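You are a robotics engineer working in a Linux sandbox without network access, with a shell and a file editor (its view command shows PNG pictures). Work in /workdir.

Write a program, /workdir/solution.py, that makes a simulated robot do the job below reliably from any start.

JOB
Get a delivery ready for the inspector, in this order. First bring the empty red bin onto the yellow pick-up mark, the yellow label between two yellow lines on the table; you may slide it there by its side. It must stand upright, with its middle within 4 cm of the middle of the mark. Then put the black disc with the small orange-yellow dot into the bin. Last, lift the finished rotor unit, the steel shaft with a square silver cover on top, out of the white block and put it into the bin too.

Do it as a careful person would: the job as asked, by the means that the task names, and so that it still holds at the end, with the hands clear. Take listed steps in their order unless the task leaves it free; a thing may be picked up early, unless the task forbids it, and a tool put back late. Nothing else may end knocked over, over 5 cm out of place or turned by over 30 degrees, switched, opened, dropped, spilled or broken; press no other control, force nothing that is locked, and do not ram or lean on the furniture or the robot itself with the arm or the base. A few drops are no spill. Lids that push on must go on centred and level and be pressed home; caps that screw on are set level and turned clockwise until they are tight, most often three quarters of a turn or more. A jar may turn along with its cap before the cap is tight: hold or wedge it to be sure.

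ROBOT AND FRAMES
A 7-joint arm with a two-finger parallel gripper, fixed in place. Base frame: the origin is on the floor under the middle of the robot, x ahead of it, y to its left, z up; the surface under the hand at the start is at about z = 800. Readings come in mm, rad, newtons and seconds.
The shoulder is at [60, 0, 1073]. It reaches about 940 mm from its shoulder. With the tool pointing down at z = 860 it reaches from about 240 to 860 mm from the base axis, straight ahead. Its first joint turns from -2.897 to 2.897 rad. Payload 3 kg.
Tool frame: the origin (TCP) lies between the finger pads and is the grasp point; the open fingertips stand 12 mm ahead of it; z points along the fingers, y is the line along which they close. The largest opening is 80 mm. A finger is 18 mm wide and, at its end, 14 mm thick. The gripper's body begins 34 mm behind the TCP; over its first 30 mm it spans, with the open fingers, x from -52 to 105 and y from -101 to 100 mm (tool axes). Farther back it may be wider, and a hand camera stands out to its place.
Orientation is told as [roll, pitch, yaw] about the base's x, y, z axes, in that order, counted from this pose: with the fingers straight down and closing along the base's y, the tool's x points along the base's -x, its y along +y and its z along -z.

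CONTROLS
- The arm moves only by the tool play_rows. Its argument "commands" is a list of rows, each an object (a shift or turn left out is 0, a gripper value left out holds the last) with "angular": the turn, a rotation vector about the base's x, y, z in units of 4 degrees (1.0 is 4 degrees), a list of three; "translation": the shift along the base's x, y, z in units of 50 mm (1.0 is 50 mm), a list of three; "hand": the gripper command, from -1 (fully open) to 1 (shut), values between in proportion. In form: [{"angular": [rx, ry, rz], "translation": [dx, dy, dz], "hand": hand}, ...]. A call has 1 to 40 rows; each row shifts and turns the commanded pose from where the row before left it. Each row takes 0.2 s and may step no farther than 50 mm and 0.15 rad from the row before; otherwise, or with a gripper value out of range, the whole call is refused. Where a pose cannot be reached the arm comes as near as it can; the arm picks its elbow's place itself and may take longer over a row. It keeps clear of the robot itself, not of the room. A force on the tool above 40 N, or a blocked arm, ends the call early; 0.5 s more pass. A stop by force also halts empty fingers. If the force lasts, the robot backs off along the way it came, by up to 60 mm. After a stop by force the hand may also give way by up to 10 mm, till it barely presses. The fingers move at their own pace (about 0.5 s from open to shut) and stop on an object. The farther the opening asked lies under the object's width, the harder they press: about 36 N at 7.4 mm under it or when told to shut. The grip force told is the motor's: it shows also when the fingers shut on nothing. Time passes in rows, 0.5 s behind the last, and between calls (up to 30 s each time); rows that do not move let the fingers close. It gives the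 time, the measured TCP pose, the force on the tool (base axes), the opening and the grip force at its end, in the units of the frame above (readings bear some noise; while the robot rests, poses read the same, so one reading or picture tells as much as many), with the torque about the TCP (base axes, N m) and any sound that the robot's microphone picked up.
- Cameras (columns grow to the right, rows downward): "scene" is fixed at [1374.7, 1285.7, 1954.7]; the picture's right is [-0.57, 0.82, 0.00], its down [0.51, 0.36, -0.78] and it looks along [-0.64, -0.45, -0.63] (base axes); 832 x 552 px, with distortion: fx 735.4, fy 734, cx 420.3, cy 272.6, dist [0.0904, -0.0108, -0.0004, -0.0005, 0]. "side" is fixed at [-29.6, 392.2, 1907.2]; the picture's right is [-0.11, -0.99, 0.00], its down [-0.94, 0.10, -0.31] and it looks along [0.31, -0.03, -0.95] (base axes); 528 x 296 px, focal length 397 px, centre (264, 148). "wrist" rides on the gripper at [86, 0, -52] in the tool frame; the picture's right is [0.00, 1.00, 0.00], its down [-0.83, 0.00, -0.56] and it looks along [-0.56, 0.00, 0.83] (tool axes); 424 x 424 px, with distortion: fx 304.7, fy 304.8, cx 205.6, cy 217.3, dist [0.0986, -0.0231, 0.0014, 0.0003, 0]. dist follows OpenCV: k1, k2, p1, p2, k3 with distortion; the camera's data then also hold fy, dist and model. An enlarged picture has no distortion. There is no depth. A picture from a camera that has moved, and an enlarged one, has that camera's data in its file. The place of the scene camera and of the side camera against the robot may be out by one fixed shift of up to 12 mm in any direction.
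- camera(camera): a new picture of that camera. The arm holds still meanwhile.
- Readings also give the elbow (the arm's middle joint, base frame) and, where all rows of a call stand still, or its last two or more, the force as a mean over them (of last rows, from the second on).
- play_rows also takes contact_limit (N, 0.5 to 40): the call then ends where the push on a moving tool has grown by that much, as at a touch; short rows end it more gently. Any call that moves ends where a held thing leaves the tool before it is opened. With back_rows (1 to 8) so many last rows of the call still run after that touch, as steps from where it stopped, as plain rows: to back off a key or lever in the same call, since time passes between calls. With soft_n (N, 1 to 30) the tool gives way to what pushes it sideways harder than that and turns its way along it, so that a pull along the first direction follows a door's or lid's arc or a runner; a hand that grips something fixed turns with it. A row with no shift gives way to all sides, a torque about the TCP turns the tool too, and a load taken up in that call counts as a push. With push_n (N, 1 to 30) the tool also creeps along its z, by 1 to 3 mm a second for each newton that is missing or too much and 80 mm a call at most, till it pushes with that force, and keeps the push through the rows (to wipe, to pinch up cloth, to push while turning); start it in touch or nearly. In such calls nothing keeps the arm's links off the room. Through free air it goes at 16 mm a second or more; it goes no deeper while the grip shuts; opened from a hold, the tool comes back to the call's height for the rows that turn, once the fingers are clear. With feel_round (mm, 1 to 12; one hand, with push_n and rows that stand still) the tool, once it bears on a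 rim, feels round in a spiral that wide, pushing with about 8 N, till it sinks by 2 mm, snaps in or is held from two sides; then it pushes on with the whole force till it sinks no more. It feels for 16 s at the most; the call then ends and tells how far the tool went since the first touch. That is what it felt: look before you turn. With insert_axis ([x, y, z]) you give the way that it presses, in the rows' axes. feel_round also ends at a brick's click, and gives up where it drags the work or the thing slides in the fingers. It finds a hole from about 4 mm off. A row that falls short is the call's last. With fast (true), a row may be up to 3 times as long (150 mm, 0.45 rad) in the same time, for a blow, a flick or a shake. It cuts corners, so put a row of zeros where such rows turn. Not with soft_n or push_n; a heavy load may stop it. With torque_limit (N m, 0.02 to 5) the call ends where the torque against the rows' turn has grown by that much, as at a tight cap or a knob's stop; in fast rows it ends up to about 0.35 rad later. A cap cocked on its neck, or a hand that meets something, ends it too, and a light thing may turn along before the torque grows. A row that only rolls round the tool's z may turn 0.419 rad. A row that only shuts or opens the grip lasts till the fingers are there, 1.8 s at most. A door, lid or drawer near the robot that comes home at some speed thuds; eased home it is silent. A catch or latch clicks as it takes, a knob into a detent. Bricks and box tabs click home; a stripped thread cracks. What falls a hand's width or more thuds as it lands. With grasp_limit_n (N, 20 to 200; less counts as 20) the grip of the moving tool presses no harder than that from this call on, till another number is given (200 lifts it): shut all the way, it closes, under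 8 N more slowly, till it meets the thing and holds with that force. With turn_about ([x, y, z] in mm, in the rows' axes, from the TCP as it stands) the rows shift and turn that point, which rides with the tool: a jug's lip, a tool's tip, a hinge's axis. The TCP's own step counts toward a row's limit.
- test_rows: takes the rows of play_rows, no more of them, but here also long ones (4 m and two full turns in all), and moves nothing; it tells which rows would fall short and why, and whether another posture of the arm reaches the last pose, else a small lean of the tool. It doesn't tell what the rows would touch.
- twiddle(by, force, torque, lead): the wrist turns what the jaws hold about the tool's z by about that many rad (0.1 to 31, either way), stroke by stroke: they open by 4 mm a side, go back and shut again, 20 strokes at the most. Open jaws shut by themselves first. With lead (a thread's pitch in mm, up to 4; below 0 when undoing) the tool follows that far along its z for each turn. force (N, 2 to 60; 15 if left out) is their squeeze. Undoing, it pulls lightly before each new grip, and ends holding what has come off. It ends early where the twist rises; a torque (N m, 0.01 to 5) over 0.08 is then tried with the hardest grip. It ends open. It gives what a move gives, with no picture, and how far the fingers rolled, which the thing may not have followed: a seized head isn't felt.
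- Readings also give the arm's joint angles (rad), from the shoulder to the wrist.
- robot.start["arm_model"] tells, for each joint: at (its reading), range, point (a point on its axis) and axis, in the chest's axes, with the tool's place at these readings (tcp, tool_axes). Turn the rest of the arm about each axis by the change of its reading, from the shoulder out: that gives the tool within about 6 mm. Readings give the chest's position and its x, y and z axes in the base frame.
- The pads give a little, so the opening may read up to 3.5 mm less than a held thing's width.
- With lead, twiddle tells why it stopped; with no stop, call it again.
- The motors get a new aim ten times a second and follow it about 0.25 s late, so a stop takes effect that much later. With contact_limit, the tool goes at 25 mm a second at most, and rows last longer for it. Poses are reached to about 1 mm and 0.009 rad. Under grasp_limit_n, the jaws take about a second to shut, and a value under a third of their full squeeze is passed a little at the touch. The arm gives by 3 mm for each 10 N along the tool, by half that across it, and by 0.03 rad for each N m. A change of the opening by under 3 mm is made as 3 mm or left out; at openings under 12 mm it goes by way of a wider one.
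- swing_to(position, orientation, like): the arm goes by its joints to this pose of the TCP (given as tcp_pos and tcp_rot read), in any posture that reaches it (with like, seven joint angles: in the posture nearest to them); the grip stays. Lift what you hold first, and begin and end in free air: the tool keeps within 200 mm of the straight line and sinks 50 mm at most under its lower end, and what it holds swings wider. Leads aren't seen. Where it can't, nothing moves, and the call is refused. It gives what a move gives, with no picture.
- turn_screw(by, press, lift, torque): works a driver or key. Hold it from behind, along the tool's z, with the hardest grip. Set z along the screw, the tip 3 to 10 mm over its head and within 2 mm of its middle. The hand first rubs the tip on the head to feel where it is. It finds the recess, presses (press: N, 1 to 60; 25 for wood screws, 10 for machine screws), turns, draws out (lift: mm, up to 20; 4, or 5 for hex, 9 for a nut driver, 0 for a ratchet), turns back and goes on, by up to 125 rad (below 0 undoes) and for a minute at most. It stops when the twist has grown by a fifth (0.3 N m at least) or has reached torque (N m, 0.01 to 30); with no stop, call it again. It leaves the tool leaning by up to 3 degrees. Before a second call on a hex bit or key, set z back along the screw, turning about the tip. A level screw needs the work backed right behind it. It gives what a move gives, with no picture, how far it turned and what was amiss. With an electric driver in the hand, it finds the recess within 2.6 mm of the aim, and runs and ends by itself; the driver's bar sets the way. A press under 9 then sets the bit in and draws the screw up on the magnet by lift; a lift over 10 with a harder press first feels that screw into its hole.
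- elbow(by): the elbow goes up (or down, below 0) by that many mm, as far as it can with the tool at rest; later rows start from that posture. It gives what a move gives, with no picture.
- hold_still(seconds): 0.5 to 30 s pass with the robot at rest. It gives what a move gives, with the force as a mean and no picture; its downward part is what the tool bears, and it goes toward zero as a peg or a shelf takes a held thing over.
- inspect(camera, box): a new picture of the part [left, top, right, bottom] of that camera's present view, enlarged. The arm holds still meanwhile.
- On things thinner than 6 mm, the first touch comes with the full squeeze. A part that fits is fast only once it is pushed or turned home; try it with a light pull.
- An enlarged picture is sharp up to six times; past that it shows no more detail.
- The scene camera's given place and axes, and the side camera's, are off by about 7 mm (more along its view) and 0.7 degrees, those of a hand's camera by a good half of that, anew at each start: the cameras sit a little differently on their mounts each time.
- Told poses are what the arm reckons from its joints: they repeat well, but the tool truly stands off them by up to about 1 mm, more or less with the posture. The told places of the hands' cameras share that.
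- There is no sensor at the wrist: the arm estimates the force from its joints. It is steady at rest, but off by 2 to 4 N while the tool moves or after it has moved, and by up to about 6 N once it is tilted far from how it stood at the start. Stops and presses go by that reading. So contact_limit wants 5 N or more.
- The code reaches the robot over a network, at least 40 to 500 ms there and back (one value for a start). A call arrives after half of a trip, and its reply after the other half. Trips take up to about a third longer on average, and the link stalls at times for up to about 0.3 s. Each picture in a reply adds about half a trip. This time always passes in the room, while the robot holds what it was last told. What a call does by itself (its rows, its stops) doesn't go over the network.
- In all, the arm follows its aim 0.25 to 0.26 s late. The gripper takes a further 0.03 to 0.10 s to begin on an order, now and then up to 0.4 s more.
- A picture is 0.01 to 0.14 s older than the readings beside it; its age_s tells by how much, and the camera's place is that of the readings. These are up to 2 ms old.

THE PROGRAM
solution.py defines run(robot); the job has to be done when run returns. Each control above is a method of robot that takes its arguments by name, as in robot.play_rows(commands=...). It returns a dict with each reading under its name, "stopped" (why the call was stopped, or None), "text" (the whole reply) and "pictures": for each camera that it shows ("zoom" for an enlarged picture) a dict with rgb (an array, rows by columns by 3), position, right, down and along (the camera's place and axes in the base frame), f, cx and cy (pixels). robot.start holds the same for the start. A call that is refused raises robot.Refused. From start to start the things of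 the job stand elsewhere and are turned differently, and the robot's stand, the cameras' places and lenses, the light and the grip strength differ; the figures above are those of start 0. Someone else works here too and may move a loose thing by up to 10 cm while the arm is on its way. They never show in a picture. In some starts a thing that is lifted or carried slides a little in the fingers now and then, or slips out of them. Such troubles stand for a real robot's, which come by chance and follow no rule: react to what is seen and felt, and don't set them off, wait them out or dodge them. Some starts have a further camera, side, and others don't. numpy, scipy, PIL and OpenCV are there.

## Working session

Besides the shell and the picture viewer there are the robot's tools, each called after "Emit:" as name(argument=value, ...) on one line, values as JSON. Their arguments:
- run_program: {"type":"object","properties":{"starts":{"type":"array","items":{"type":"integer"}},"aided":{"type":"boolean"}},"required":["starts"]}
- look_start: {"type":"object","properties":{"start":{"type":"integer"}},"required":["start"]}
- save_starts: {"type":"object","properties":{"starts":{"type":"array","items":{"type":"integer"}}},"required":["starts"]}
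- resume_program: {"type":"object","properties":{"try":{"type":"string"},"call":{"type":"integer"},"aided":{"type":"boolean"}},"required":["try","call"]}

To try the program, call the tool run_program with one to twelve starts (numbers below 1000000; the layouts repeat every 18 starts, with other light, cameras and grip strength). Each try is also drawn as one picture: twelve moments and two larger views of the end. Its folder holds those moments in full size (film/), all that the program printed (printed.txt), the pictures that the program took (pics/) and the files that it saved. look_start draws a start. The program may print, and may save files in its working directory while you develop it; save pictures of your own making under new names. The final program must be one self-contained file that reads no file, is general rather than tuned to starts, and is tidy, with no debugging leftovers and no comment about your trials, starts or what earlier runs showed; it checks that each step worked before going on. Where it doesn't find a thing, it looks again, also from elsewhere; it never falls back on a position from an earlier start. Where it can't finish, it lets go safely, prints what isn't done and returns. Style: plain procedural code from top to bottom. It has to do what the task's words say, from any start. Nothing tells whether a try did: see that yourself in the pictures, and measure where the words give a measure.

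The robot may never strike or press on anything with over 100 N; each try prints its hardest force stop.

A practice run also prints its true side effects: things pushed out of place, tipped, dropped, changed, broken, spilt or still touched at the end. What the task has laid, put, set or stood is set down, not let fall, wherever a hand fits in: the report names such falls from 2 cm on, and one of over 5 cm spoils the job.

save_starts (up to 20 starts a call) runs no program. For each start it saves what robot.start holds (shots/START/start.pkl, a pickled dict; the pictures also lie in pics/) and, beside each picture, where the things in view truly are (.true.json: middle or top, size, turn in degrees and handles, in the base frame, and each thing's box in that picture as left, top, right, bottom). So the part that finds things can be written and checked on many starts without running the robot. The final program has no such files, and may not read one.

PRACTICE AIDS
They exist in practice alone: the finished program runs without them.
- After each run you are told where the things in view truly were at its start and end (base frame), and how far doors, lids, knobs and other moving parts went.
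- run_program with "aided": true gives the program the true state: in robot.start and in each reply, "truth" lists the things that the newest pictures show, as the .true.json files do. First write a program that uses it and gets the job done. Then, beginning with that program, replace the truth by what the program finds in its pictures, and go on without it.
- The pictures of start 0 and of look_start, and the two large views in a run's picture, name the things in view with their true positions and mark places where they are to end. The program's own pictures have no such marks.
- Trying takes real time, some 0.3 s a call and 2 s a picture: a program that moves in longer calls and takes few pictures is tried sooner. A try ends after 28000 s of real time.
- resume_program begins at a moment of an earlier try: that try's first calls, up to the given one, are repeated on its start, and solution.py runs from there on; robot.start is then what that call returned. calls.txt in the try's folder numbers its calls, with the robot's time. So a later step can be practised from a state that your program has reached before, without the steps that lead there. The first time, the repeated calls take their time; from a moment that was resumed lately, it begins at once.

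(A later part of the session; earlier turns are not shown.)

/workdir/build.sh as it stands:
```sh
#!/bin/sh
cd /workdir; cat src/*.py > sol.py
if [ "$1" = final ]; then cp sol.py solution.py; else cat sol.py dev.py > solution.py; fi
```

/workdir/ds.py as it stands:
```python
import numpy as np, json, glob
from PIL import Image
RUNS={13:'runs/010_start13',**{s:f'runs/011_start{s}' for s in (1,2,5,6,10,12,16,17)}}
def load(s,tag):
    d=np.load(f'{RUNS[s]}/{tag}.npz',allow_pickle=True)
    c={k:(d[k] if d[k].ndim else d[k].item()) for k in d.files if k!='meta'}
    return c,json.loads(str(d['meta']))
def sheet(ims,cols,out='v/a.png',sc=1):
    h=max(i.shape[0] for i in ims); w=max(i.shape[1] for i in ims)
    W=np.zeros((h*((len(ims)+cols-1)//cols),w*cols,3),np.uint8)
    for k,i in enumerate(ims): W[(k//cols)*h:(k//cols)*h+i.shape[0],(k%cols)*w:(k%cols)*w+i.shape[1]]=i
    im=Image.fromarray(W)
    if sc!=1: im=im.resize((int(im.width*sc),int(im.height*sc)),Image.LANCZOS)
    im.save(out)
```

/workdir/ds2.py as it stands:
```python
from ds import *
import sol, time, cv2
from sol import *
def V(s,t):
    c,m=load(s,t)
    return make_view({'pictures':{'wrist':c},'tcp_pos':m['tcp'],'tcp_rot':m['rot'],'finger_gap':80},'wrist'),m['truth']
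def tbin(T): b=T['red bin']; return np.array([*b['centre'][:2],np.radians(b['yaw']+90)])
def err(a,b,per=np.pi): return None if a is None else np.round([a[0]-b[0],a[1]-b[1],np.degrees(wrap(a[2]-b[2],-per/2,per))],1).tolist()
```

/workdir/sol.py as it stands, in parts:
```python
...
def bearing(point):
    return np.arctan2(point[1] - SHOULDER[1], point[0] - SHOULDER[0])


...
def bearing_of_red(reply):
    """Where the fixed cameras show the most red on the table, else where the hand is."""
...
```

Emit:
run_program(starts=[116,117,118,119,120,121,122,123,124,125,126,127])

```text
start 116: the program ran to its end; ended at 7 s after 5 calls; force stops 0; side effects: none; picture: runs/039_start116/film.png
truly, at the start (base frame, mm): red bin middle [295.0, 479.0, 850.0], turned 123.0 degrees; yellow pick-up mark top [511.0, 567.0, 800.0], turned -45.0 degrees; test disc middle [26.0, 494.0, 806.0], turned -125.0 degrees; pressed rotor unit middle [65.0, 610.0, 886.0], turned -45.0 degrees; back cover of the pressed unit middle [65.0, 610.0, 949.0], turned to 0.0 degrees (shut 0.0, open 360.0)
truly, at the end (base frame, mm): red bin middle [295.0, 479.0, 850.0], turned 123.0 degrees; yellow pick-up mark top [511.0, 567.0, 800.0], turned -45.0 degrees; test disc middle [26.0, 494.0, 806.0], turned -125.0 degrees; pressed rotor unit middle [65.0, 610.0, 886.0], turned -45.0 degrees; back cover of the pressed unit middle [65.0, 610.0, 949.0], turned to 0.0 degrees (shut 0.0, open 360.0); white unit stand middle [65.0, 610.0, 834.0], turned -45.0 degrees
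truly, parts that move: back cover of the pressed unit turns from 0 (shut) to 360 (open) degrees: 0 at the start, 0 to 0 on the way, 0 at the end
Trouble: the arm fell short of its aim.
Trouble: the arm fell short of its aim.
Trouble: the arm fell short of its aim.
Trouble: the arm fell short of its aim.
Trouble: the arm fell short of its aim.
Not done: the bin is not on the mark; the disc is not in the bin; the rotor unit is not in the bin.

start 117: the program ran to its end; ended at 150 s after 75 calls; force stops 0; side effects: none; picture: runs/039_start117/film.png
truly, at the start (base frame, mm): red bin middle [371.0, 412.0, 850.0], turned -136.0 degrees; yellow pick-up mark top [617.0, 602.0, 800.0], turned -45.0 degrees; test disc middle [240.0, 332.0, 806.0], turned 145.0 degrees; pressed rotor unit middle [202.0, 576.0, 886.0], turned -45.0 degrees; arbor press ram middle [714.0, 361.0, 1123.0], slid to 0.0 (shut 0.0, open 39.0); back cover of the pressed unit middle [202.0, 576.0, 949.0], turned to 0.0 degrees (shut 0.0, open 360.0); white unit stand middle [202.0, 576.0, 834.0], turned -45.0 degrees; bench scale middle [518.0, 165.0, 809.0], turned -45.0 degrees
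truly, at the end (base frame, mm): red bin middle [601.0, 583.0, 850.0], turned 135.0 degrees; yellow pick-up mark top [617.0, 602.0, 800.0], turned -45.0 degrees; test disc middle [584.0, 606.0, 810.0], turned 100.0 degrees; pressed rotor unit middle [606.0, 565.0, 831.0], turned -97.0 degrees; arbor press ram middle [714.0, 361.0, 1123.0], slid to 0.0 (shut 0.0, open 39.0); back cover of the pressed unit middle [649.0, 608.0, 846.0], turned to -7.1 degrees (shut 0.0, open 360.0)
truly, parts that move: arbor press ram slides from 0 (shut) to 39 (open) mm: 0 at the start, 0 to 0 on the way, 0 at the end; back cover of the pressed unit turns from 0 (shut) to 360 (open) degrees: 0 at the start, -9.1 to 1.1 on the way, -7.1 at the end; red emergency stop slides from 0 (shut) to 8 (open) mm: 0 at the start, 0 to 0 on the way, 0 at the end; bench scale tare button slides from 0 (shut) to 2 (open) mm: -0 at the start, -0 to -0 on the way, -0 at the end; gauge measure button slides from 0 (shut) to 4 (open) mm: -0 at the start, -0 to -0 on the way, -0 at the end; press power switch turns from 0 (shut) to 90 (open) degrees: 90 at the start, 90 to 90 on the way, 90 at the end; counter reset button slides from 0 (shut) to 4 (open) mm: -0 at the start, -0 to -0 on the way, -0 at the end; press button slides from 0 (shut) to 4 (open) mm: -0 at the start, -0 to -0 on the way, -0 at the end
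Done: the bin is on the mark, with the disc and the unit in it.

start 118: the program ran to its end; ended at 169 s after 81 calls; force stops 0; side effects: test disc was dropped, not set down; test disc was let fall 8 cm into its place; picture: runs/039_start118/film.png
truly, at the start (base frame, mm): red bin middle [272.0, 471.0, 850.0], turned -28.0 degrees; yellow pick-up mark top [581.0, 638.0, 800.0], turned -45.0 degrees; test disc middle [205.0, 631.0, 806.0], turned -60.0 degrees; pressed rotor unit middle [117.0, 699.0, 886.0], turned -45.0 degrees; back cover of the pressed unit middle [117.0, 699.0, 949.0], turned to 0.0 degrees (shut 0.0, open 360.0)
truly, at the end (base frame, mm): red bin middle [564.0, 620.0, 850.0], turned -45.0 degrees; yellow pick-up mark top [581.0, 638.0, 800.0], turned -45.0 degrees; test disc middle [541.0, 627.0, 810.0], turned -122.0 degrees; pressed rotor unit middle [570.0, 599.0, 831.0], turned -88.0 degrees; arbor press ram middle [679.0, 396.0, 1123.0], slid to 0.0 (shut 0.0, open 39.0); arbor press lever middle [715.0, 368.0, 1228.0], turned to -0.0 degrees (shut 0.0, open 90.0); back cover of the pressed unit middle [613.0, 642.0, 846.0], turned to -10.7 degrees (shut 0.0, open 360.0); bench scale middle [433.0, 288.0, 809.0], turned -45.0 degrees
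truly, parts that move: back cover of the pressed unit turns from 0 (shut) to 360 (open) degrees: 0 at the start, -10.7 to 1.7 on the way, -10.7 at the end; arbor press ram slides from 0 (shut) to 39 (open) mm: 0 at the start, 0 to 0 on the way, 0 at the end; bench scale tare button slides from 0 (shut) to 2 (open) mm: -0 at the start, -0 to -0 on the way, -0 at the end; red emergency stop slides from 0 (shut) to 8 (open) mm: 0 at the start, 0 to 0 on the way, 0 at the end; arbor press lever turns from 0 (shut) to 90 (open) degrees: -0 at the start, -0 to -0 on the way, -0 at the end; press power switch turns from 0 (shut) to 90 (open) degrees: 90 at the start, 90 to 90 on the way, 90 at the end; counter reset button slides from 0 (shut) to 4 (open) mm: -0 at the start, -0 to -0 on the way, -0 at the end; press button slides from 0 (shut) to 4 (open) mm: -0 at the start, -0 to -0 on the way, -0 at the end
Trouble: the disc slipped out of the fingers.
Trouble: the disc slipped out of the fingers.
Not done: the disc fell into the bin instead of being set down.

start 119: the program ran to its end; ended at 167 s after 75 calls; force stops 0; side effects: none; picture: runs/039_start119/film.png
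truly, at the start (base frame, mm): red bin middle [310.0, 766.0, 850.0], turned -123.0 degrees; yellow pick-up mark top [546.0, 673.0, 800.0], turned -45.0 degrees; test disc middle [150.0, 459.0, 806.0], turned -71.0 degrees; pressed rotor unit middle [51.0, 765.0, 886.0], turned -45.0 degrees; back cover of the pressed unit middle [51.0, 765.0, 949.0], turned to 0.0 degrees (shut 0.0, open 360.0)
truly, at the end (base frame, mm): red bin middle [526.0, 655.0, 850.0], turned 135.0 degrees; yellow pick-up mark top [546.0, 673.0, 800.0], turned -45.0 degrees; test disc middle [510.0, 680.0, 810.0], turned -132.0 degrees; pressed rotor unit middle [532.0, 635.0, 831.0], turned -180.0 degrees; arbor press ram middle [643.0, 432.0, 1123.0], slid to 0.0 (shut 0.0, open 39.0); arbor press lever middle [680.0, 404.0, 1228.0], turned to -0.0 degrees (shut 0.0, open 90.0); back cover of the pressed unit middle [576.0, 677.0, 846.0], turned to 15.0 degrees (shut 0.0, open 360.0); bench scale middle [368.0, 354.0, 809.0], turned -45.0 degrees
truly, parts that move: back cover of the pressed unit turns from 0 (shut) to 360 (open) degrees: 0 at the start, 0 to 15 on the way, 15 at the end; red emergency stop slides from 0 (shut) to 8 (open) mm: 0 at the start, 0 to 0 on the way, 0 at the end; arbor press ram slides from 0 (shut) to 39 (open) mm: 0 at the start, 0 to 0 on the way, 0 at the end; press power switch turns from 0 (shut) to 90 (open) degrees: 90 at the start, 90 to 90 on the way, 90 at the end; counter reset button slides from 0 (shut) to 4 (open) mm: -0 at the start, -0 to -0 on the way, -0 at the end; bench scale tare button slides from 0 (shut) to 2 (open) mm: -0 at the start, -0 to -0 on the way, -0 at the end; arbor press lever turns from 0 (shut) to 90 (open) degrees: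 -0 at the start, -0 to -0 on the way, -0 at the end; press button slides from 0 (shut) to 4 (open) mm: -0 at the start, -0 to -0 on the way, -0 at the end
Done: the bin is on the mark, with the disc and the unit in it.

start 120: the program ran to its end; ended at 180 s after 75 calls; force stops 0; side effects: none; picture: runs/039_start120/film.png
truly, at the start (base frame, mm): red bin middle [467.0, 559.0, 850.0], turned 51.0 degrees; yellow pick-up mark top [581.0, 567.0, 800.0], turned -45.0 degrees; test disc middle [-13.0, 518.0, 806.0], turned -49.0 degrees; pressed rotor unit middle [128.0, 617.0, 886.0], turned -45.0 degrees; back cover of the pressed unit middle [128.0, 617.0, 949.0], turned to 0.0 degrees (shut 0.0, open 360.0); white unit stand middle [128.0, 617.0, 834.0], turned -45.0 degrees
truly, at the end (base frame, mm): red bin middle [583.0, 565.0, 850.0], turned 136.0 degrees; yellow pick-up mark top [581.0, 567.0, 800.0], turned -45.0 degrees; test disc middle [563.0, 587.0, 810.0], turned -124.0 degrees; pressed rotor unit middle [588.0, 545.0, 831.0], turned -119.0 degrees; arbor press ram middle [679.0, 325.0, 1123.0], slid to 0.0 (shut 0.0, open 39.0); arbor press lever middle [715.0, 298.0, 1228.0], turned to -0.0 degrees (shut 0.0, open 90.0); back cover of the pressed unit middle [630.0, 590.0, 846.0], turned to -0.3 degrees (shut 0.0, open 360.0)
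truly, parts that move: back cover of the pressed unit turns from 0 (shut) to 360 (open) degrees: 0 at the start, -2.3 to 0.1 on the way, -0.3 at the end; arbor press ram slides from 0 (shut) to 39 (open) mm: 0 at the start, 0 to 0 on the way, 0 at the end; arbor press lever turns from 0 (shut) to 90 (open) degrees: -0 at the start, -0 to -0 on the way, -0 at the end; red emergency stop slides from 0 (shut) to 8 (open) mm: 0 at the start, 0 to 0 on the way, 0 at the end; press power switch turns from 0 (shut) to 90 (open) degrees: 90 at the start, 90 to 90 on the way, 90 at the end; counter reset button slides from 0 (shut) to 4 (open) mm: -0 at the start, -0 to -0 on the way, -0 at the end; press button slides from 0 (shut) to 4 (open) mm: -0 at the start, -0 to -0 on the way, -0 at the end; back button slides from 0 (shut) to 4 (open) mm: -0 at the start, -0 to -0 on the way, -0 at the end
Done: the bin is on the mark, with the disc and the unit in it.

start 121: the program ran to its end; ended at 207 s after 90 calls; force stops 0; side effects: none; picture: runs/039_start121/film.png
truly, at the start (base frame, mm): red bin middle [794.0, 172.0, 850.0], turned 2.0 degrees; yellow pick-up mark top [812.0, 40.0, 800.0], turned -90.0 degrees; test disc middle [379.0, 540.0, 806.0], turned -109.0 degrees; pressed rotor unit middle [527.0, 442.0, 886.0], turned -90.0 degrees; back cover of the pressed unit middle [527.0, 442.0, 949.0], turned to 0.0 degrees (shut 0.0, open 360.0); white unit stand middle [527.0, 442.0, 834.0], turned -90.0 degrees
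truly, at the end (base frame, mm): red bin middle [812.0, 44.0, 850.0], turned 91.0 degrees; yellow pick-up mark top [812.0, 40.0, 800.0], turned -90.0 degrees; test disc middle [814.0, 75.0, 810.0], turned 149.0 degrees; pressed rotor unit middle [801.0, 29.0, 831.0], turned -173.0 degrees; arbor press ram middle [710.0, -200.0, 1123.0], slid to 0.0 (shut 0.0, open 39.0); arbor press lever middle [716.0, -245.0, 1228.0], turned to -0.0 degrees (shut 0.0, open 90.0); back cover of the pressed unit middle [863.0, 30.0, 846.0], turned to 1.5 degrees (shut 0.0, open 360.0); bench scale middle [460.0, -73.0, 809.0], turned -90.0 degrees
truly, parts that move: back cover of the pressed unit turns from 0 (shut) to 360 (open) degrees: 0 at the start, 0 to 4.2 on the way, 1.5 at the end; arbor press ram slides from 0 (shut) to 39 (open) mm: 0 at the start, 0 to 0 on the way, 0 at the end; arbor press lever turns from 0 (shut) to 90 (open) degrees: -0 at the start, -0 to -0 on the way, -0 at the end; red emergency stop slides from 0 (shut) to 8 (open) mm: 0 at the start, 0 to 0 on the way, 0 at the end; press power switch turns from 0 (shut) to 90 (open) degrees: 90 at the start, 90 to 90 on the way, 90 at the end; counter reset button slides from 0 (shut) to 4 (open) mm: -0 at the start, -0 to -0 on the way, -0 at the end; press button slides from 0 (shut) to 4 (open) mm: -0 at the start, -0 to -0 on the way, -0 at the end; back button slides from 0 (shut) to 4 (open) mm: -0 at the start, -0 to -0 on the way, -0 at the end
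Trouble: the disc slipped out of the fingers.
Trouble: the arm was stopped.
Done: the bin is on the mark, with the disc and the unit in it.

start 122: the program ran to its end; ended at 272 s after 134 calls; force stops 0; side effects: none; picture: runs/039_start122/film.png
truly, at the start (base frame, mm): red bin middle [610.0, 87.0, 850.0], turned -30.0 degrees; yellow pick-up mark top [762.0, 90.0, 800.0], turned -90.0 degrees; test disc middle [339.0, 408.0, 806.0], turned -41.0 degrees; pressed rotor unit middle [477.0, 331.0, 886.0], turned -90.0 degrees; back cover of the pressed unit middle [477.0, 331.0, 949.0], turned to 0.0 degrees (shut 0.0, open 360.0); white unit stand middle [477.0, 331.0, 834.0], turned -90.0 degrees
truly, at the end (base frame, mm): red bin middle [762.0, 88.0, 850.0], turned -90.0 degrees; yellow pick-up mark top [762.0, 90.0, 800.0], turned -90.0 degrees; test disc middle [764.0, 116.0, 810.0], turned -120.0 degrees; pressed rotor unit middle [752.0, 68.0, 831.0], turned -175.0 degrees; arbor press ram middle [660.0, -150.0, 1123.0], slid to 0.0 (shut 0.0, open 39.0); arbor press lever middle [666.0, -195.0, 1228.0], turned to -0.0 degrees (shut 0.0, open 90.0); back cover of the pressed unit middle [813.0, 68.0, 846.0], turned to 1.9 degrees (shut 0.0, open 360.0)
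truly, parts that move: back cover of the pressed unit turns from 0 (shut) to 360 (open) degrees: 0 at the start, 0 to 3 on the way, 1.9 at the end; arbor press ram slides from 0 (shut) to 39 (open) mm: 0 at the start, 0 to 0 on the way, 0 at the end; arbor press lever turns from 0 (shut) to 90 (open) degrees: -0 at the start, -0 to -0 on the way, -0 at the end; red emergency stop slides from 0 (shut) to 8 (open) mm: 0 at the start, 0 to 0 on the way, 0 at the end; press power switch turns from 0 (shut) to 90 (open) degrees: 90 at the start, 90 to 90 on the way, 90 at the end; counter reset button slides from 0 (shut) to 4 (open) mm: -0 at the start, -0 to -0 on the way, -0 at the end; balancer lid turns from 0 (shut) to 95 (open) degrees: -0 at the start, -0 to -0 on the way, -0 at the end; balancer spindle turns from 0 (shut) to 360 (open) degrees: 0 at the start, 0 to 0 on the way, 0 at the end
Trouble: the disc slipped out of the fingers.
Trouble: the disc slipped out of the fingers.
Trouble: the fingers missed the disc.
Trouble: the disc slipped out of the fingers.
Done: the bin is on the mark, with the disc and the unit in it.

start 123: the program ran to its end; ended at 239 s after 112 calls; force stops 0; side effects: none; picture: runs/039_start123/film.png
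truly, at the start (base frame, mm): red bin middle [355.0, 321.0, 850.0], turned -57.0 degrees; yellow pick-up mark top [510.0, 638.0, 800.0], turned -45.0 degrees; test disc middle [49.0, 440.0, 806.0], turned 36.0 degrees; pressed rotor unit middle [170.0, 575.0, 886.0], turned -45.0 degrees; back cover of the pressed unit middle [170.0, 575.0, 949.0], turned to 0.0 degrees (shut 0.0, open 360.0); white unit stand middle [170.0, 575.0, 834.0], turned -45.0 degrees; red emergency stop middle [120.0, 820.0, 858.0], slid to 0.0 (shut 0.0, open 8.0)
truly, at the end (base frame, mm): red bin middle [514.0, 639.0, 850.0], turned -45.0 degrees; yellow pick-up mark top [510.0, 638.0, 800.0], turned -45.0 degrees; test disc middle [497.0, 662.0, 810.0], turned 2.0 degrees; pressed rotor unit middle [515.0, 624.0, 831.0], turned -124.0 degrees; arbor press ram middle [608.0, 396.0, 1123.0], slid to 0.0 (shut 0.0, open 39.0); arbor press lever middle [644.0, 369.0, 1228.0], turned to -0.0 degrees (shut 0.0, open 90.0); back cover of the pressed unit middle [559.0, 666.0, 846.0], turned to 0.2 degrees (shut 0.0, open 360.0); white unit stand middle [171.0, 574.0, 834.0], turned -45.0 degrees
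truly, parts that move: back cover of the pressed unit turns from 0 (shut) to 360 (open) degrees: 0 at the start, -1.7 to 0.7 on the way, 0.2 at the end; red emergency stop slides from 0 (shut) to 8 (open) mm: 0 at the start, 0 to 0 on the way, 0 at the end; arbor press ram slides from 0 (shut) to 39 (open) mm: 0 at the start, 0 to 0 on the way, 0 at the end; arbor press lever turns from 0 (shut) to 90 (open) degrees: -0 at the start, -0 to -0 on the way, -0 at the end; bench scale tare button slides from 0 (shut) to 2 (open) mm: -0 at the start, -0 to -0 on the way, -0 at the end; press power switch turns from 0 (shut) to 90 (open) degrees: 90 at the start, 90 to 90 on the way, 90 at the end; counter reset button slides from 0 (shut) to 4 (open) mm: -0 at the start, -0 to -0 on the way, -0 at the end; cupboard door turns from 0 (shut) to 100 (open) degrees: 0 at the start, 0 to 0 on the way, 0 at the end
Trouble: the disc slipped out of the fingers.
Trouble: the disc slipped out of the fingers.
Done: the bin is on the mark, with the disc and the unit in it.

start 124: the program ran to its end; ended at 150 s after 75 calls; force stops 0; side effects: none; picture: runs/039_start124/film.png
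truly, at the start (base frame, mm): red bin middle [496.0, 614.0, 850.0], turned 125.0 degrees; yellow pick-up mark top [581.0, 638.0, 800.0], turned -45.0 degrees; test disc middle [166.0, 530.0, 806.0], turned -63.0 degrees; pressed rotor unit middle [138.0, 678.0, 886.0], turned -45.0 degrees; back cover of the pressed unit middle [138.0, 678.0, 949.0], turned to 0.0 degrees (shut 0.0, open 360.0); white unit stand middle [138.0, 678.0, 834.0], turned -45.0 degrees
truly, at the end (base frame, mm): red bin middle [564.0, 617.0, 850.0], turned 135.0 degrees; yellow pick-up mark top [581.0, 638.0, 800.0], turned -45.0 degrees; test disc middle [544.0, 636.0, 810.0], turned -168.0 degrees; pressed rotor unit middle [568.0, 595.0, 831.0], turned -130.0 degrees; arbor press ram middle [679.0, 396.0, 1123.0], slid to 0.0 (shut 0.0, open 39.0); arbor press lever middle [715.0, 369.0, 1228.0], turned to -0.0 degrees (shut 0.0, open 90.0); back cover of the pressed unit middle [612.0, 638.0, 846.0], turned to 1.7 degrees (shut 0.0, open 360.0); bench scale middle [455.0, 267.0, 809.0], turned -45.0 degrees
truly, parts that move: back cover of the pressed unit turns from 0 (shut) to 360 (open) degrees: 0 at the start, -1.6 to 1.7 on the way, 1.7 at the end; arbor press ram slides from 0 (shut) to 39 (open) mm: 0 at the start, 0 to 0 on the way, 0 at the end; arbor press lever turns from 0 (shut) to 90 (open) degrees: -0 at the start, -0 to -0 on the way, -0 at the end; red emergency stop slides from 0 (shut) to 8 (open) mm: 0 at the start, 0 to 0 on the way, 0 at the end; press power switch turns from 0 (shut) to 90 (open) degrees: 90 at the start, 90 to 90 on the way, 90 at the end; counter reset button slides from 0 (shut) to 4 (open) mm: -0 at the start, -0 to -0 on the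 way, -0 at the end; press button slides from 0 (shut) to 4 (open) mm: -0 at the start, -0 to -0 on the way, -0 at the end; back button slides from 0 (shut) to 4 (open) mm: -0 at the start, -0 to -0 on the way, -0 at the end
Done: the bin is on the mark, with the disc and the unit in it.

start 125: the program ran to its end; ended at 211 s after 100 calls; force stops 0; side effects: none; picture: runs/039_start125/film.png
truly, at the start (base frame, mm): red bin middle [465.0, 515.0, 850.0], turned 138.0 degrees; yellow pick-up mark top [511.0, 638.0, 800.0], turned -45.0 degrees; test disc middle [233.0, 585.0, 806.0], turned 26.0 degrees; pressed rotor unit middle [154.0, 670.0, 886.0], turned -45.0 degrees; arbor press lever middle [644.0, 368.0, 1228.0], turned to -0.0 degrees (shut 0.0, open 90.0); arbor press ram middle [608.0, 396.0, 1123.0], slid to 0.0 (shut 0.0, open 39.0); gauge probe middle [632.0, 4.0, 955.0], slid to -0.0 (shut 0.0, open 60.0); bench scale tare button middle [449.0, 159.0, 819.0], slid to -0.0 (shut 0.0, open 2.0); bench scale middle [471.0, 259.0, 809.0], turned -45.0 degrees; gauge measure button middle [540.0, 19.0, 842.0], slid to -0.0 (shut 0.0, open 4.0); balancer lid middle [818.0, 252.0, 939.0], turned to -0.0 degrees (shut 0.0, open 95.0)
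truly, at the end (base frame, mm): red bin middle [509.0, 639.0, 850.0], turned 135.0 degrees; yellow pick-up mark top [511.0, 638.0, 800.0], turned -45.0 degrees; test disc middle [488.0, 661.0, 810.0], turned -151.0 degrees; pressed rotor unit middle [513.0, 617.0, 831.0], turned -177.0 degrees; arbor press ram middle [608.0, 396.0, 1123.0], slid to 0.0 (shut 0.0, open 39.0); arbor press lever middle [644.0, 368.0, 1228.0], turned to -0.0 degrees (shut 0.0, open 90.0); back cover of the pressed unit middle [556.0, 660.0, 846.0], turned to 14.2 degrees (shut 0.0, open 360.0)
truly, parts that move: arbor press lever turns from 0 (shut) to 90 (open) degrees: -0 at the start, -0 to -0 on the way, -0 at the end; arbor press ram slides from 0 (shut) to 39 (open) mm: 0 at the start, 0 to 0 on the way, 0 at the end; gauge probe slides from 0 (shut) to 60 (open) mm: -0 at the start, -0 to -0 on the way, -0 at the end; bench scale tare button slides from 0 (shut) to 2 (open) mm: -0 at the start, -0 to -0 on the way, -0 at the end; gauge measure button slides from 0 (shut) to 4 (open) mm: -0 at the start, -0 to -0 on the way, -0 at the end; balancer lid turns from 0 (shut) to 95 (open) degrees: -0 at the start, -0 to -0 on the way, -0 at the end; back cover of the pressed unit turns from 0 (shut) to 360 (open) degrees: 0 at the start, 0 to 14.8 on the way, 14.2 at the end; red emergency stop slides from 0 (shut) to 8 (open) mm: 0 at the start, 0 to 0 on the way, 0 at the end
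Trouble: the fingers missed the bin's wall.
Trouble: the disc slipped out of the fingers.
Done: the bin is on the mark, with the disc and the unit in it.

start 126: the program ran to its end; ended at 219 s after 96 calls; force stops 0; side effects: none; picture: runs/039_start126/film.png
truly, at the start (base frame, mm): red bin middle [327.0, 630.0, 850.0], turned -42.0 degrees; yellow pick-up mark top [546.0, 603.0, 800.0], turned -45.0 degrees; test disc middle [211.0, 284.0, 806.0], turned 129.0 degrees; pressed rotor unit middle [110.0, 635.0, 886.0], turned -45.0 degrees; arbor press ram middle [643.0, 361.0, 1123.0], slid to 0.0 (shut 0.0, open 39.0); arbor press lever middle [680.0, 333.0, 1228.0], turned to -0.0 degrees (shut 0.0, open 90.0); bench scale middle [427.0, 224.0, 809.0], turned -45.0 degrees; bench scale tare button middle [405.0, 124.0, 819.0], slid to -0.0 (shut 0.0, open 2.0)
truly, at the end (base frame, mm): red bin middle [548.0, 603.0, 850.0], turned -45.0 degrees; yellow pick-up mark top [546.0, 603.0, 800.0], turned -45.0 degrees; test disc middle [530.0, 627.0, 810.0], turned 67.0 degrees; pressed rotor unit middle [553.0, 584.0, 831.0], turned -134.0 degrees; arbor press ram middle [643.0, 361.0, 1123.0], slid to 0.0 (shut 0.0, open 39.0); arbor press lever middle [680.0, 333.0, 1228.0], turned to -0.0 degrees (shut 0.0, open 90.0); back cover of the pressed unit middle [597.0, 627.0, 846.0], turned to 2.7 degrees (shut 0.0, open 360.0)
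truly, parts that move: arbor press ram slides from 0 (shut) to 39 (open) mm: 0 at the start, 0 to 0 on the way, 0 at the end; arbor press lever turns from 0 (shut) to 90 (open) degrees: -0 at the start, -0 to -0 on the way, -0 at the end; bench scale tare button slides from 0 (shut) to 2 (open) mm: -0 at the start, -0 to -0 on the way, -0 at the end; back cover of the pressed unit turns from 0 (shut) to 360 (open) degrees: 0 at the start, 0 to 5.8 on the way, 2.7 at the end; red emergency stop slides from 0 (shut) to 8 (open) mm: 0 at the start, 0 to 0 on the way, 0 at the end; press power switch turns from 0 (shut) to 90 (open) degrees: 90 at the start, 90 to 90 on the way, 90 at the end; counter reset button slides from 0 (shut) to 4 (open) mm: -0 at the start, -0 to -0 on the way, -0 at the end; press button slides from 0 (shut) to 4 (open) mm: -0 at the start, -0 to -0 on the way, -0 at the end
Trouble: the fingers missed the bin's wall.
Trouble: the disc slipped out of the fingers.
Done: the bin is on the mark, with the disc and the unit in it.

start 127: the program ran to its end; ended at 152 s after 76 calls; force stops 0; side effects: none; picture: runs/039_start127/film.png
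truly, at the start (base frame, mm): red bin middle [676.0, 140.0, 850.0], turned -6.0 degrees; yellow pick-up mark top [812.0, -10.0, 800.0], turned -90.0 degrees; test disc middle [422.0, 553.0, 806.0], turned 146.0 degrees; pressed rotor unit middle [527.0, 424.0, 886.0], turned -90.0 degrees; bench scale middle [460.0, -91.0, 809.0], turned -90.0 degrees; bench scale tare button middle [374.0, -146.0, 819.0], slid to -0.0 (shut 0.0, open 2.0); back cover of the pressed unit middle [527.0, 424.0, 949.0], turned to 0.0 degrees (shut 0.0, open 360.0); arbor press ram middle [710.0, -250.0, 1123.0], slid to 0.0 (shut 0.0, open 39.0)
truly, at the end (base frame, mm): red bin middle [813.0, -14.0, 850.0], turned -90.0 degrees; yellow pick-up mark top [812.0, -10.0, 800.0], turned -90.0 degrees; test disc middle [815.0, 16.0, 810.0], turned 71.0 degrees; pressed rotor unit middle [802.0, -32.0, 831.0], turned 172.0 degrees; arbor press ram middle [710.0, -250.0, 1123.0], slid to 0.0 (shut 0.0, open 39.0); arbor press lever middle [716.0, -295.0, 1228.0], turned to -0.0 degrees (shut 0.0, open 90.0); back cover of the pressed unit middle [863.0, -33.0, 846.0], turned to 4.5 degrees (shut 0.0, open 360.0); bench scale middle [460.0, -91.0, 809.0], turned -90.0 degrees
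truly, parts that move: bench scale tare button slides from 0 (shut) to 2 (open) mm: -0 at the start, -0 to -0 on the way, -0 at the end; back cover of the pressed unit turns from 0 (shut) to 360 (open) degrees: 0 at the start, 0 to 4.5 on the way, 4.5 at the end; arbor press ram slides from 0 (shut) to 39 (open) mm: 0 at the start, 0 to 0 on the way, 0 at the end; arbor press lever turns from 0 (shut) to 90 (open) degrees: -0 at the start, -0 to -0 on the way, -0 at the end; red emergency stop slides from 0 (shut) to 8 (open) mm: 0 at the start, 0 to 0 on the way, 0 at the end; press power switch turns from 0 (shut) to 90 (open) degrees: 90 at the start, 90 to 90 on the way, 90 at the end; counter reset button slides from 0 (shut) to 4 (open) mm: -0 at the start, -0 to -0 on the way, -0 at the end; back button slides from 0 (shut) to 4 (open) mm: -0 at the start, -0 to -0 on the way, -0 at the end
Done: the bin is on the mark, with the disc and the unit in it.
```

```bash
cd /workdir; cat runs/039_start116/calls.txt; ls runs/039_start116/pics
```

```text
1 2.5 s play_rows
2 4.0 s play_rows
3 5.0 s play_rows
4 6.0 s play_rows
5 7.0 s play_rows
000_scene.json
000_scene.png
000_side.json
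000_side.png
000_wrist.json
000_wrist.png
```

Emit:
save_starts(starts=[116])

```text
shots/116: start.pkl, pics/000_scene.true.json, pics/000_wrist.true.json, pics/000_side.true.json
```

```bash
cd /workdir && python - <<'E'
from ds2 import *
import pickle
for s in (116,8):
    r=pickle.load(open(f'shots/{s}/start.pkl','rb')); print(s,r['tcp_pos'],r['tcp_rot'],r['joint angles'],r['elbow'],'red bearing',round(bearing_of_red(r),2),'tcp bearing',round(bearing(r['tcp_pos']),2))
r=pickle.load(open('shots/116/start.pkl','rb')); print([j['range'] for j in r['arm_model']['joints']] if 'joints' in r['arm_model'] else r['arm_model'])
E
```

```text
116 [-134.4, 387.7, 1221.5] [0.002, 0.0, 0.0] [0.691, -0.84, 0.899, 2.049, 0.625, 1.672, 1.463] [-135.9, -78.0, 1322.0] red bearing 1.12 tcp bearing 2.04
8 [-37.5, 483.8, 1114.4] [0.0, 0.0, 0.0] [0.778, -0.325, 0.904, 2.166, 0.274, 1.194, 1.553] [-23.0, 9.0, 1389.2] red bearing 1.1 tcp bearing 1.77
{'at': [0.69063, -0.83898, 0.89919, 2.04989, 0.62553, 1.67203, 1.46293], 'range': [[-2.86234, 2.86234], [-1.72788, 1.72788], [-2.86234, 2.86234], [0.10472, 3.03687], [-2.86234, 2.86234], [-0.57596, 3.12414], [-3.64774, 2.07694]], 'point': [[60.0, 0.0, 0.0], [60.0, 0.0, 0.0], [-121.2, -149.8, 211.1], [-135.9, -78.1, 249.3], [-143.9, 300.0, 355.4], [-143.9, 300.0, 355.4], [-134.5, 387.7, 248.5]], 'axis': [[0.0, 0.0, 1.0], [-0.637, 0.7708, 0.0], [-0.5735, -0.4739, 0.6682], [-0.7996, 0.1465, -0.5824], [0.1062, 0.989, 0.1029], [-0.9943, 0.1068, 0.0], [0.0002, 0.0019, -1.0]], 'slides': [False, False, False, False, False, False, False], 'tcp': [-134.5, 387.8, 148.5], 'tool_axes': [[-1.0, -0.0008, -0.0002], [-0.0008, 1.0, 0.0019], [0.0002, 0.0019, -1.0]]}
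```

View /workdir/runs/039_start116/film.png

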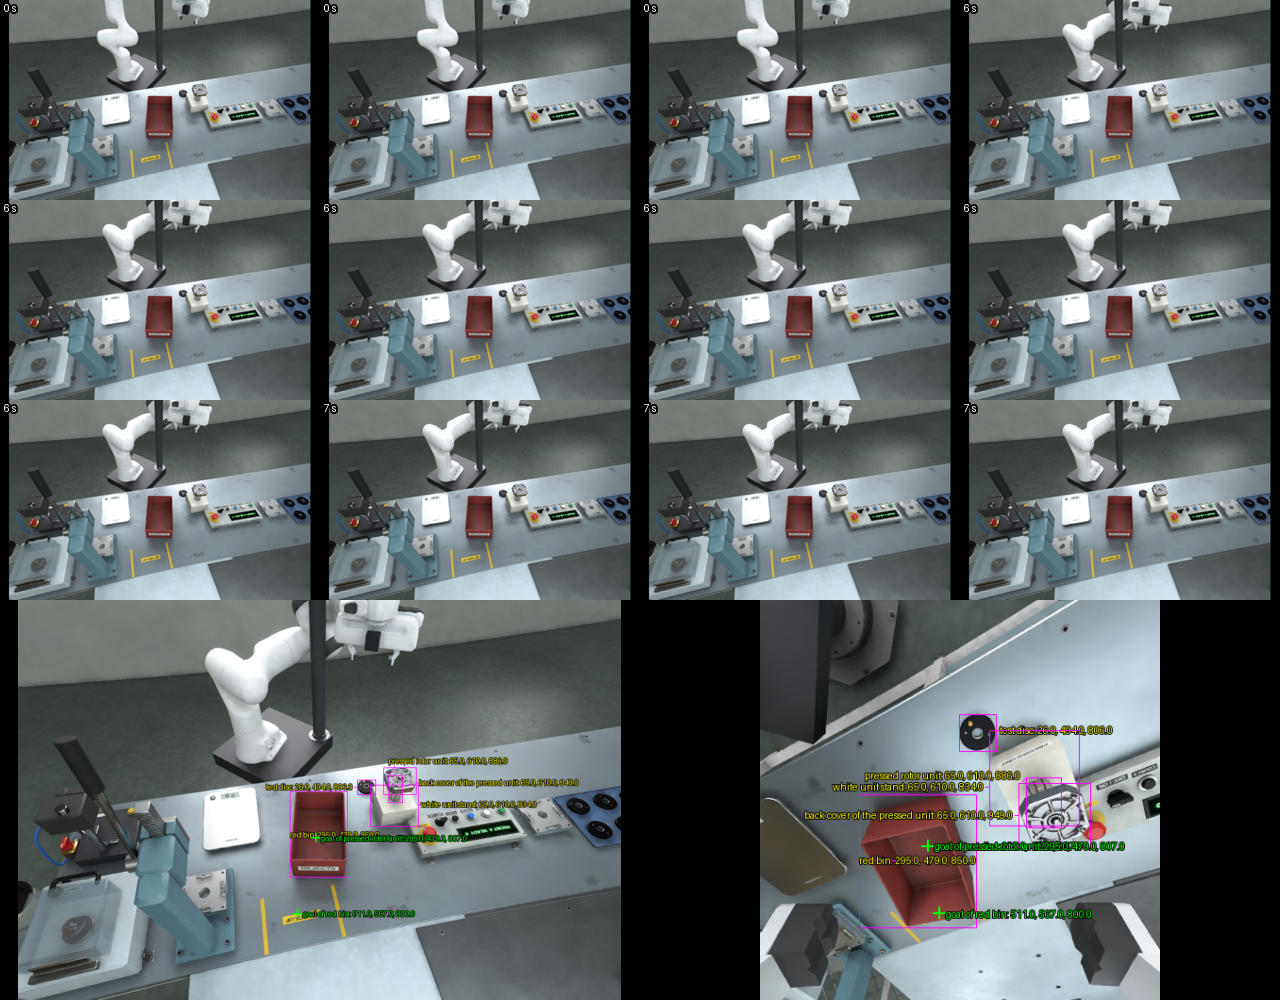

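```bash
cd /workdir && cat > solution.py <<'E'
def run(robot):
    print(robot.start['text'][:900])
    print(robot.test_rows(commands=[{'translation': [1.5, -0.6, 0]}, {'translation': [1.5, -0.6, 0]}])['text'][:700])
E
python - <<'E'
import json,glob,pickle,numpy as np
from PIL import Image
for s in list(range(18))+[116]:
    r=pickle.load(open(f'shots/{s}/start.pkl','rb')); p=r['pictures'].get('side'); t=r['tcp_pos']
    print(s,'side',p and np.round(p['position']).tolist(),'tcp',np.round(t).tolist(),'b',round(float(np.arctan2(t[1],t[0]-60)),2))
im=Image.open('shots/116/pics/000_scene.png'); print(im.size); sd=Image.open('shots/116/pics/000_side.png'); W=Image.new('RGB',(im.width+sd.width,im.height)); W.paste(im,(0,0)); W.paste(sd,(im.width,0)); W.save('v/a.png')
E
```

```text
0 side [-30.0, 392.0, 1907.0] tcp [367.0, 381.0, 1133.0] b 0.89
1 side [437.0, 270.0, 1981.0] tcp [393.0, 125.0, 1112.0] b 0.36
2 side [311.0, 308.0, 1925.0] tcp [26.0, 510.0, 1164.0] b 1.64
3 side [435.0, 460.0, 1913.0] tcp [424.0, 258.0, 1123.0] b 0.62
4 side [674.0, 60.0, 1939.0] tcp [391.0, 288.0, 1128.0] b 0.72
5 side [520.0, 142.0, 1824.0] tcp [395.0, 140.0, 1134.0] b 0.39
6 side [227.0, 503.0, 1928.0] tcp [220.0, 431.0, 1202.0] b 1.21
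7 side [298.0, 674.0, 1909.0] tcp [202.0, 521.0, 1150.0] b 1.3
8 side [304.0, 416.0, 1918.0] tcp [-38.0, 484.0, 1114.0] b 1.77
9 side [490.0, 213.0, 1890.0] tcp [207.0, 403.0, 1123.0] b 1.22
10 side [399.0, 605.0, 1906.0] tcp [105.0, 456.0, 1121.0] b 1.47
11 side [-34.0, 669.0, 1916.0] tcp [-36.0, 412.0, 1145.0] b 1.8
12 side [125.0, 680.0, 1926.0] tcp [342.0, 358.0, 1183.0] b 0.9
13 side [247.0, 152.0, 1933.0] tcp [387.0, -15.0, 1192.0] b -0.05
14 side [494.0, -38.0, 1881.0] tcp [346.0, -162.0, 1131.0] b -0.52
15 side [84.0, 358.0, 1866.0] tcp [466.0, 144.0, 1135.0] b 0.34
16 side [239.0, 455.0, 1911.0] tcp [-105.0, 474.0, 1136.0] b 1.91
17 side [455.0, 787.0, 1799.0] tcp [342.0, 428.0, 1120.0] b 0.99
116 side [-20.0, 496.0, 1891.0] tcp [-134.0, 388.0, 1222.0] b 2.04
(832, 552)
```

Emit:
resume_program(try="039_start116", call=1, aided=true)

```text
start 116: the program ran to its end; ended at 3 s after 1 calls; force stops 0; side effects: none; picture: runs/041_start116/film.png
truly, at the start (base frame, mm): red bin middle [295.0, 479.0, 850.0], turned 123.0 degrees; yellow pick-up mark top [511.0, 567.0, 800.0], turned -45.0 degrees; test disc middle [26.0, 494.0, 806.0], turned -125.0 degrees; pressed rotor unit middle [65.0, 610.0, 886.0], turned -45.0 degrees; back cover of the pressed unit middle [65.0, 610.0, 949.0], turned to 0.0 degrees (shut 0.0, open 360.0)
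truly, at the end (base frame, mm): red bin middle [295.0, 479.0, 850.0], turned 123.0 degrees; yellow pick-up mark top [511.0, 567.0, 800.0], turned -45.0 degrees; test disc middle [26.0, 494.0, 806.0], turned -125.0 degrees; pressed rotor unit middle [65.0, 610.0, 886.0], turned -45.0 degrees; back cover of the pressed unit middle [65.0, 610.0, 949.0], turned to 0.0 degrees (shut 0.0, open 360.0)
truly, parts that move: back cover of the pressed unit turns from 0 (shut) to 360 (open) degrees: 0 at the start, 0 to 0 on the way, 0 at the end
clock: 2.5
tcp_pos: [-60.5, 422.4, 1225.2]
tcp_rot: [-0.002, 0.016, 0.229]
wrist_force: [-0.1, -0.9, -1.0]
ft_torque: [0.04, 0.09, -0.09]
finger_gap: 79.9
finger_force: 0.1
joint angles: [-0.141, -1.475, 0.771, 1.934, 1.122, 2.271, 0.637]
elbow: [-238.0, 100.9, 1162.0]
out of reach, approached as far as the arm can: row 3 (row 3: the arm would meet the robot's body; short by 20.0 mm and 0.052 rad)
joints allow a turn about the tool's z of: [1.222, 0.0]
chest position: [-0.1, -0.1, 1073.0]
chest axes: [[1.0, -0.0001, 0.0], [0.0001, 1.0, 0.0], [0.0, 0.0, 1.0]]
would fall short: row 1, 2 (row 1: the arm would meet the robot's body; short by 37.0 mm and 0.0 rad; another posture of the arm reaches the last pose)
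```

```bash
cd /workdir && ./build.sh final && cmp solution.py final_039.py && echo restored
```

```text
restored
```

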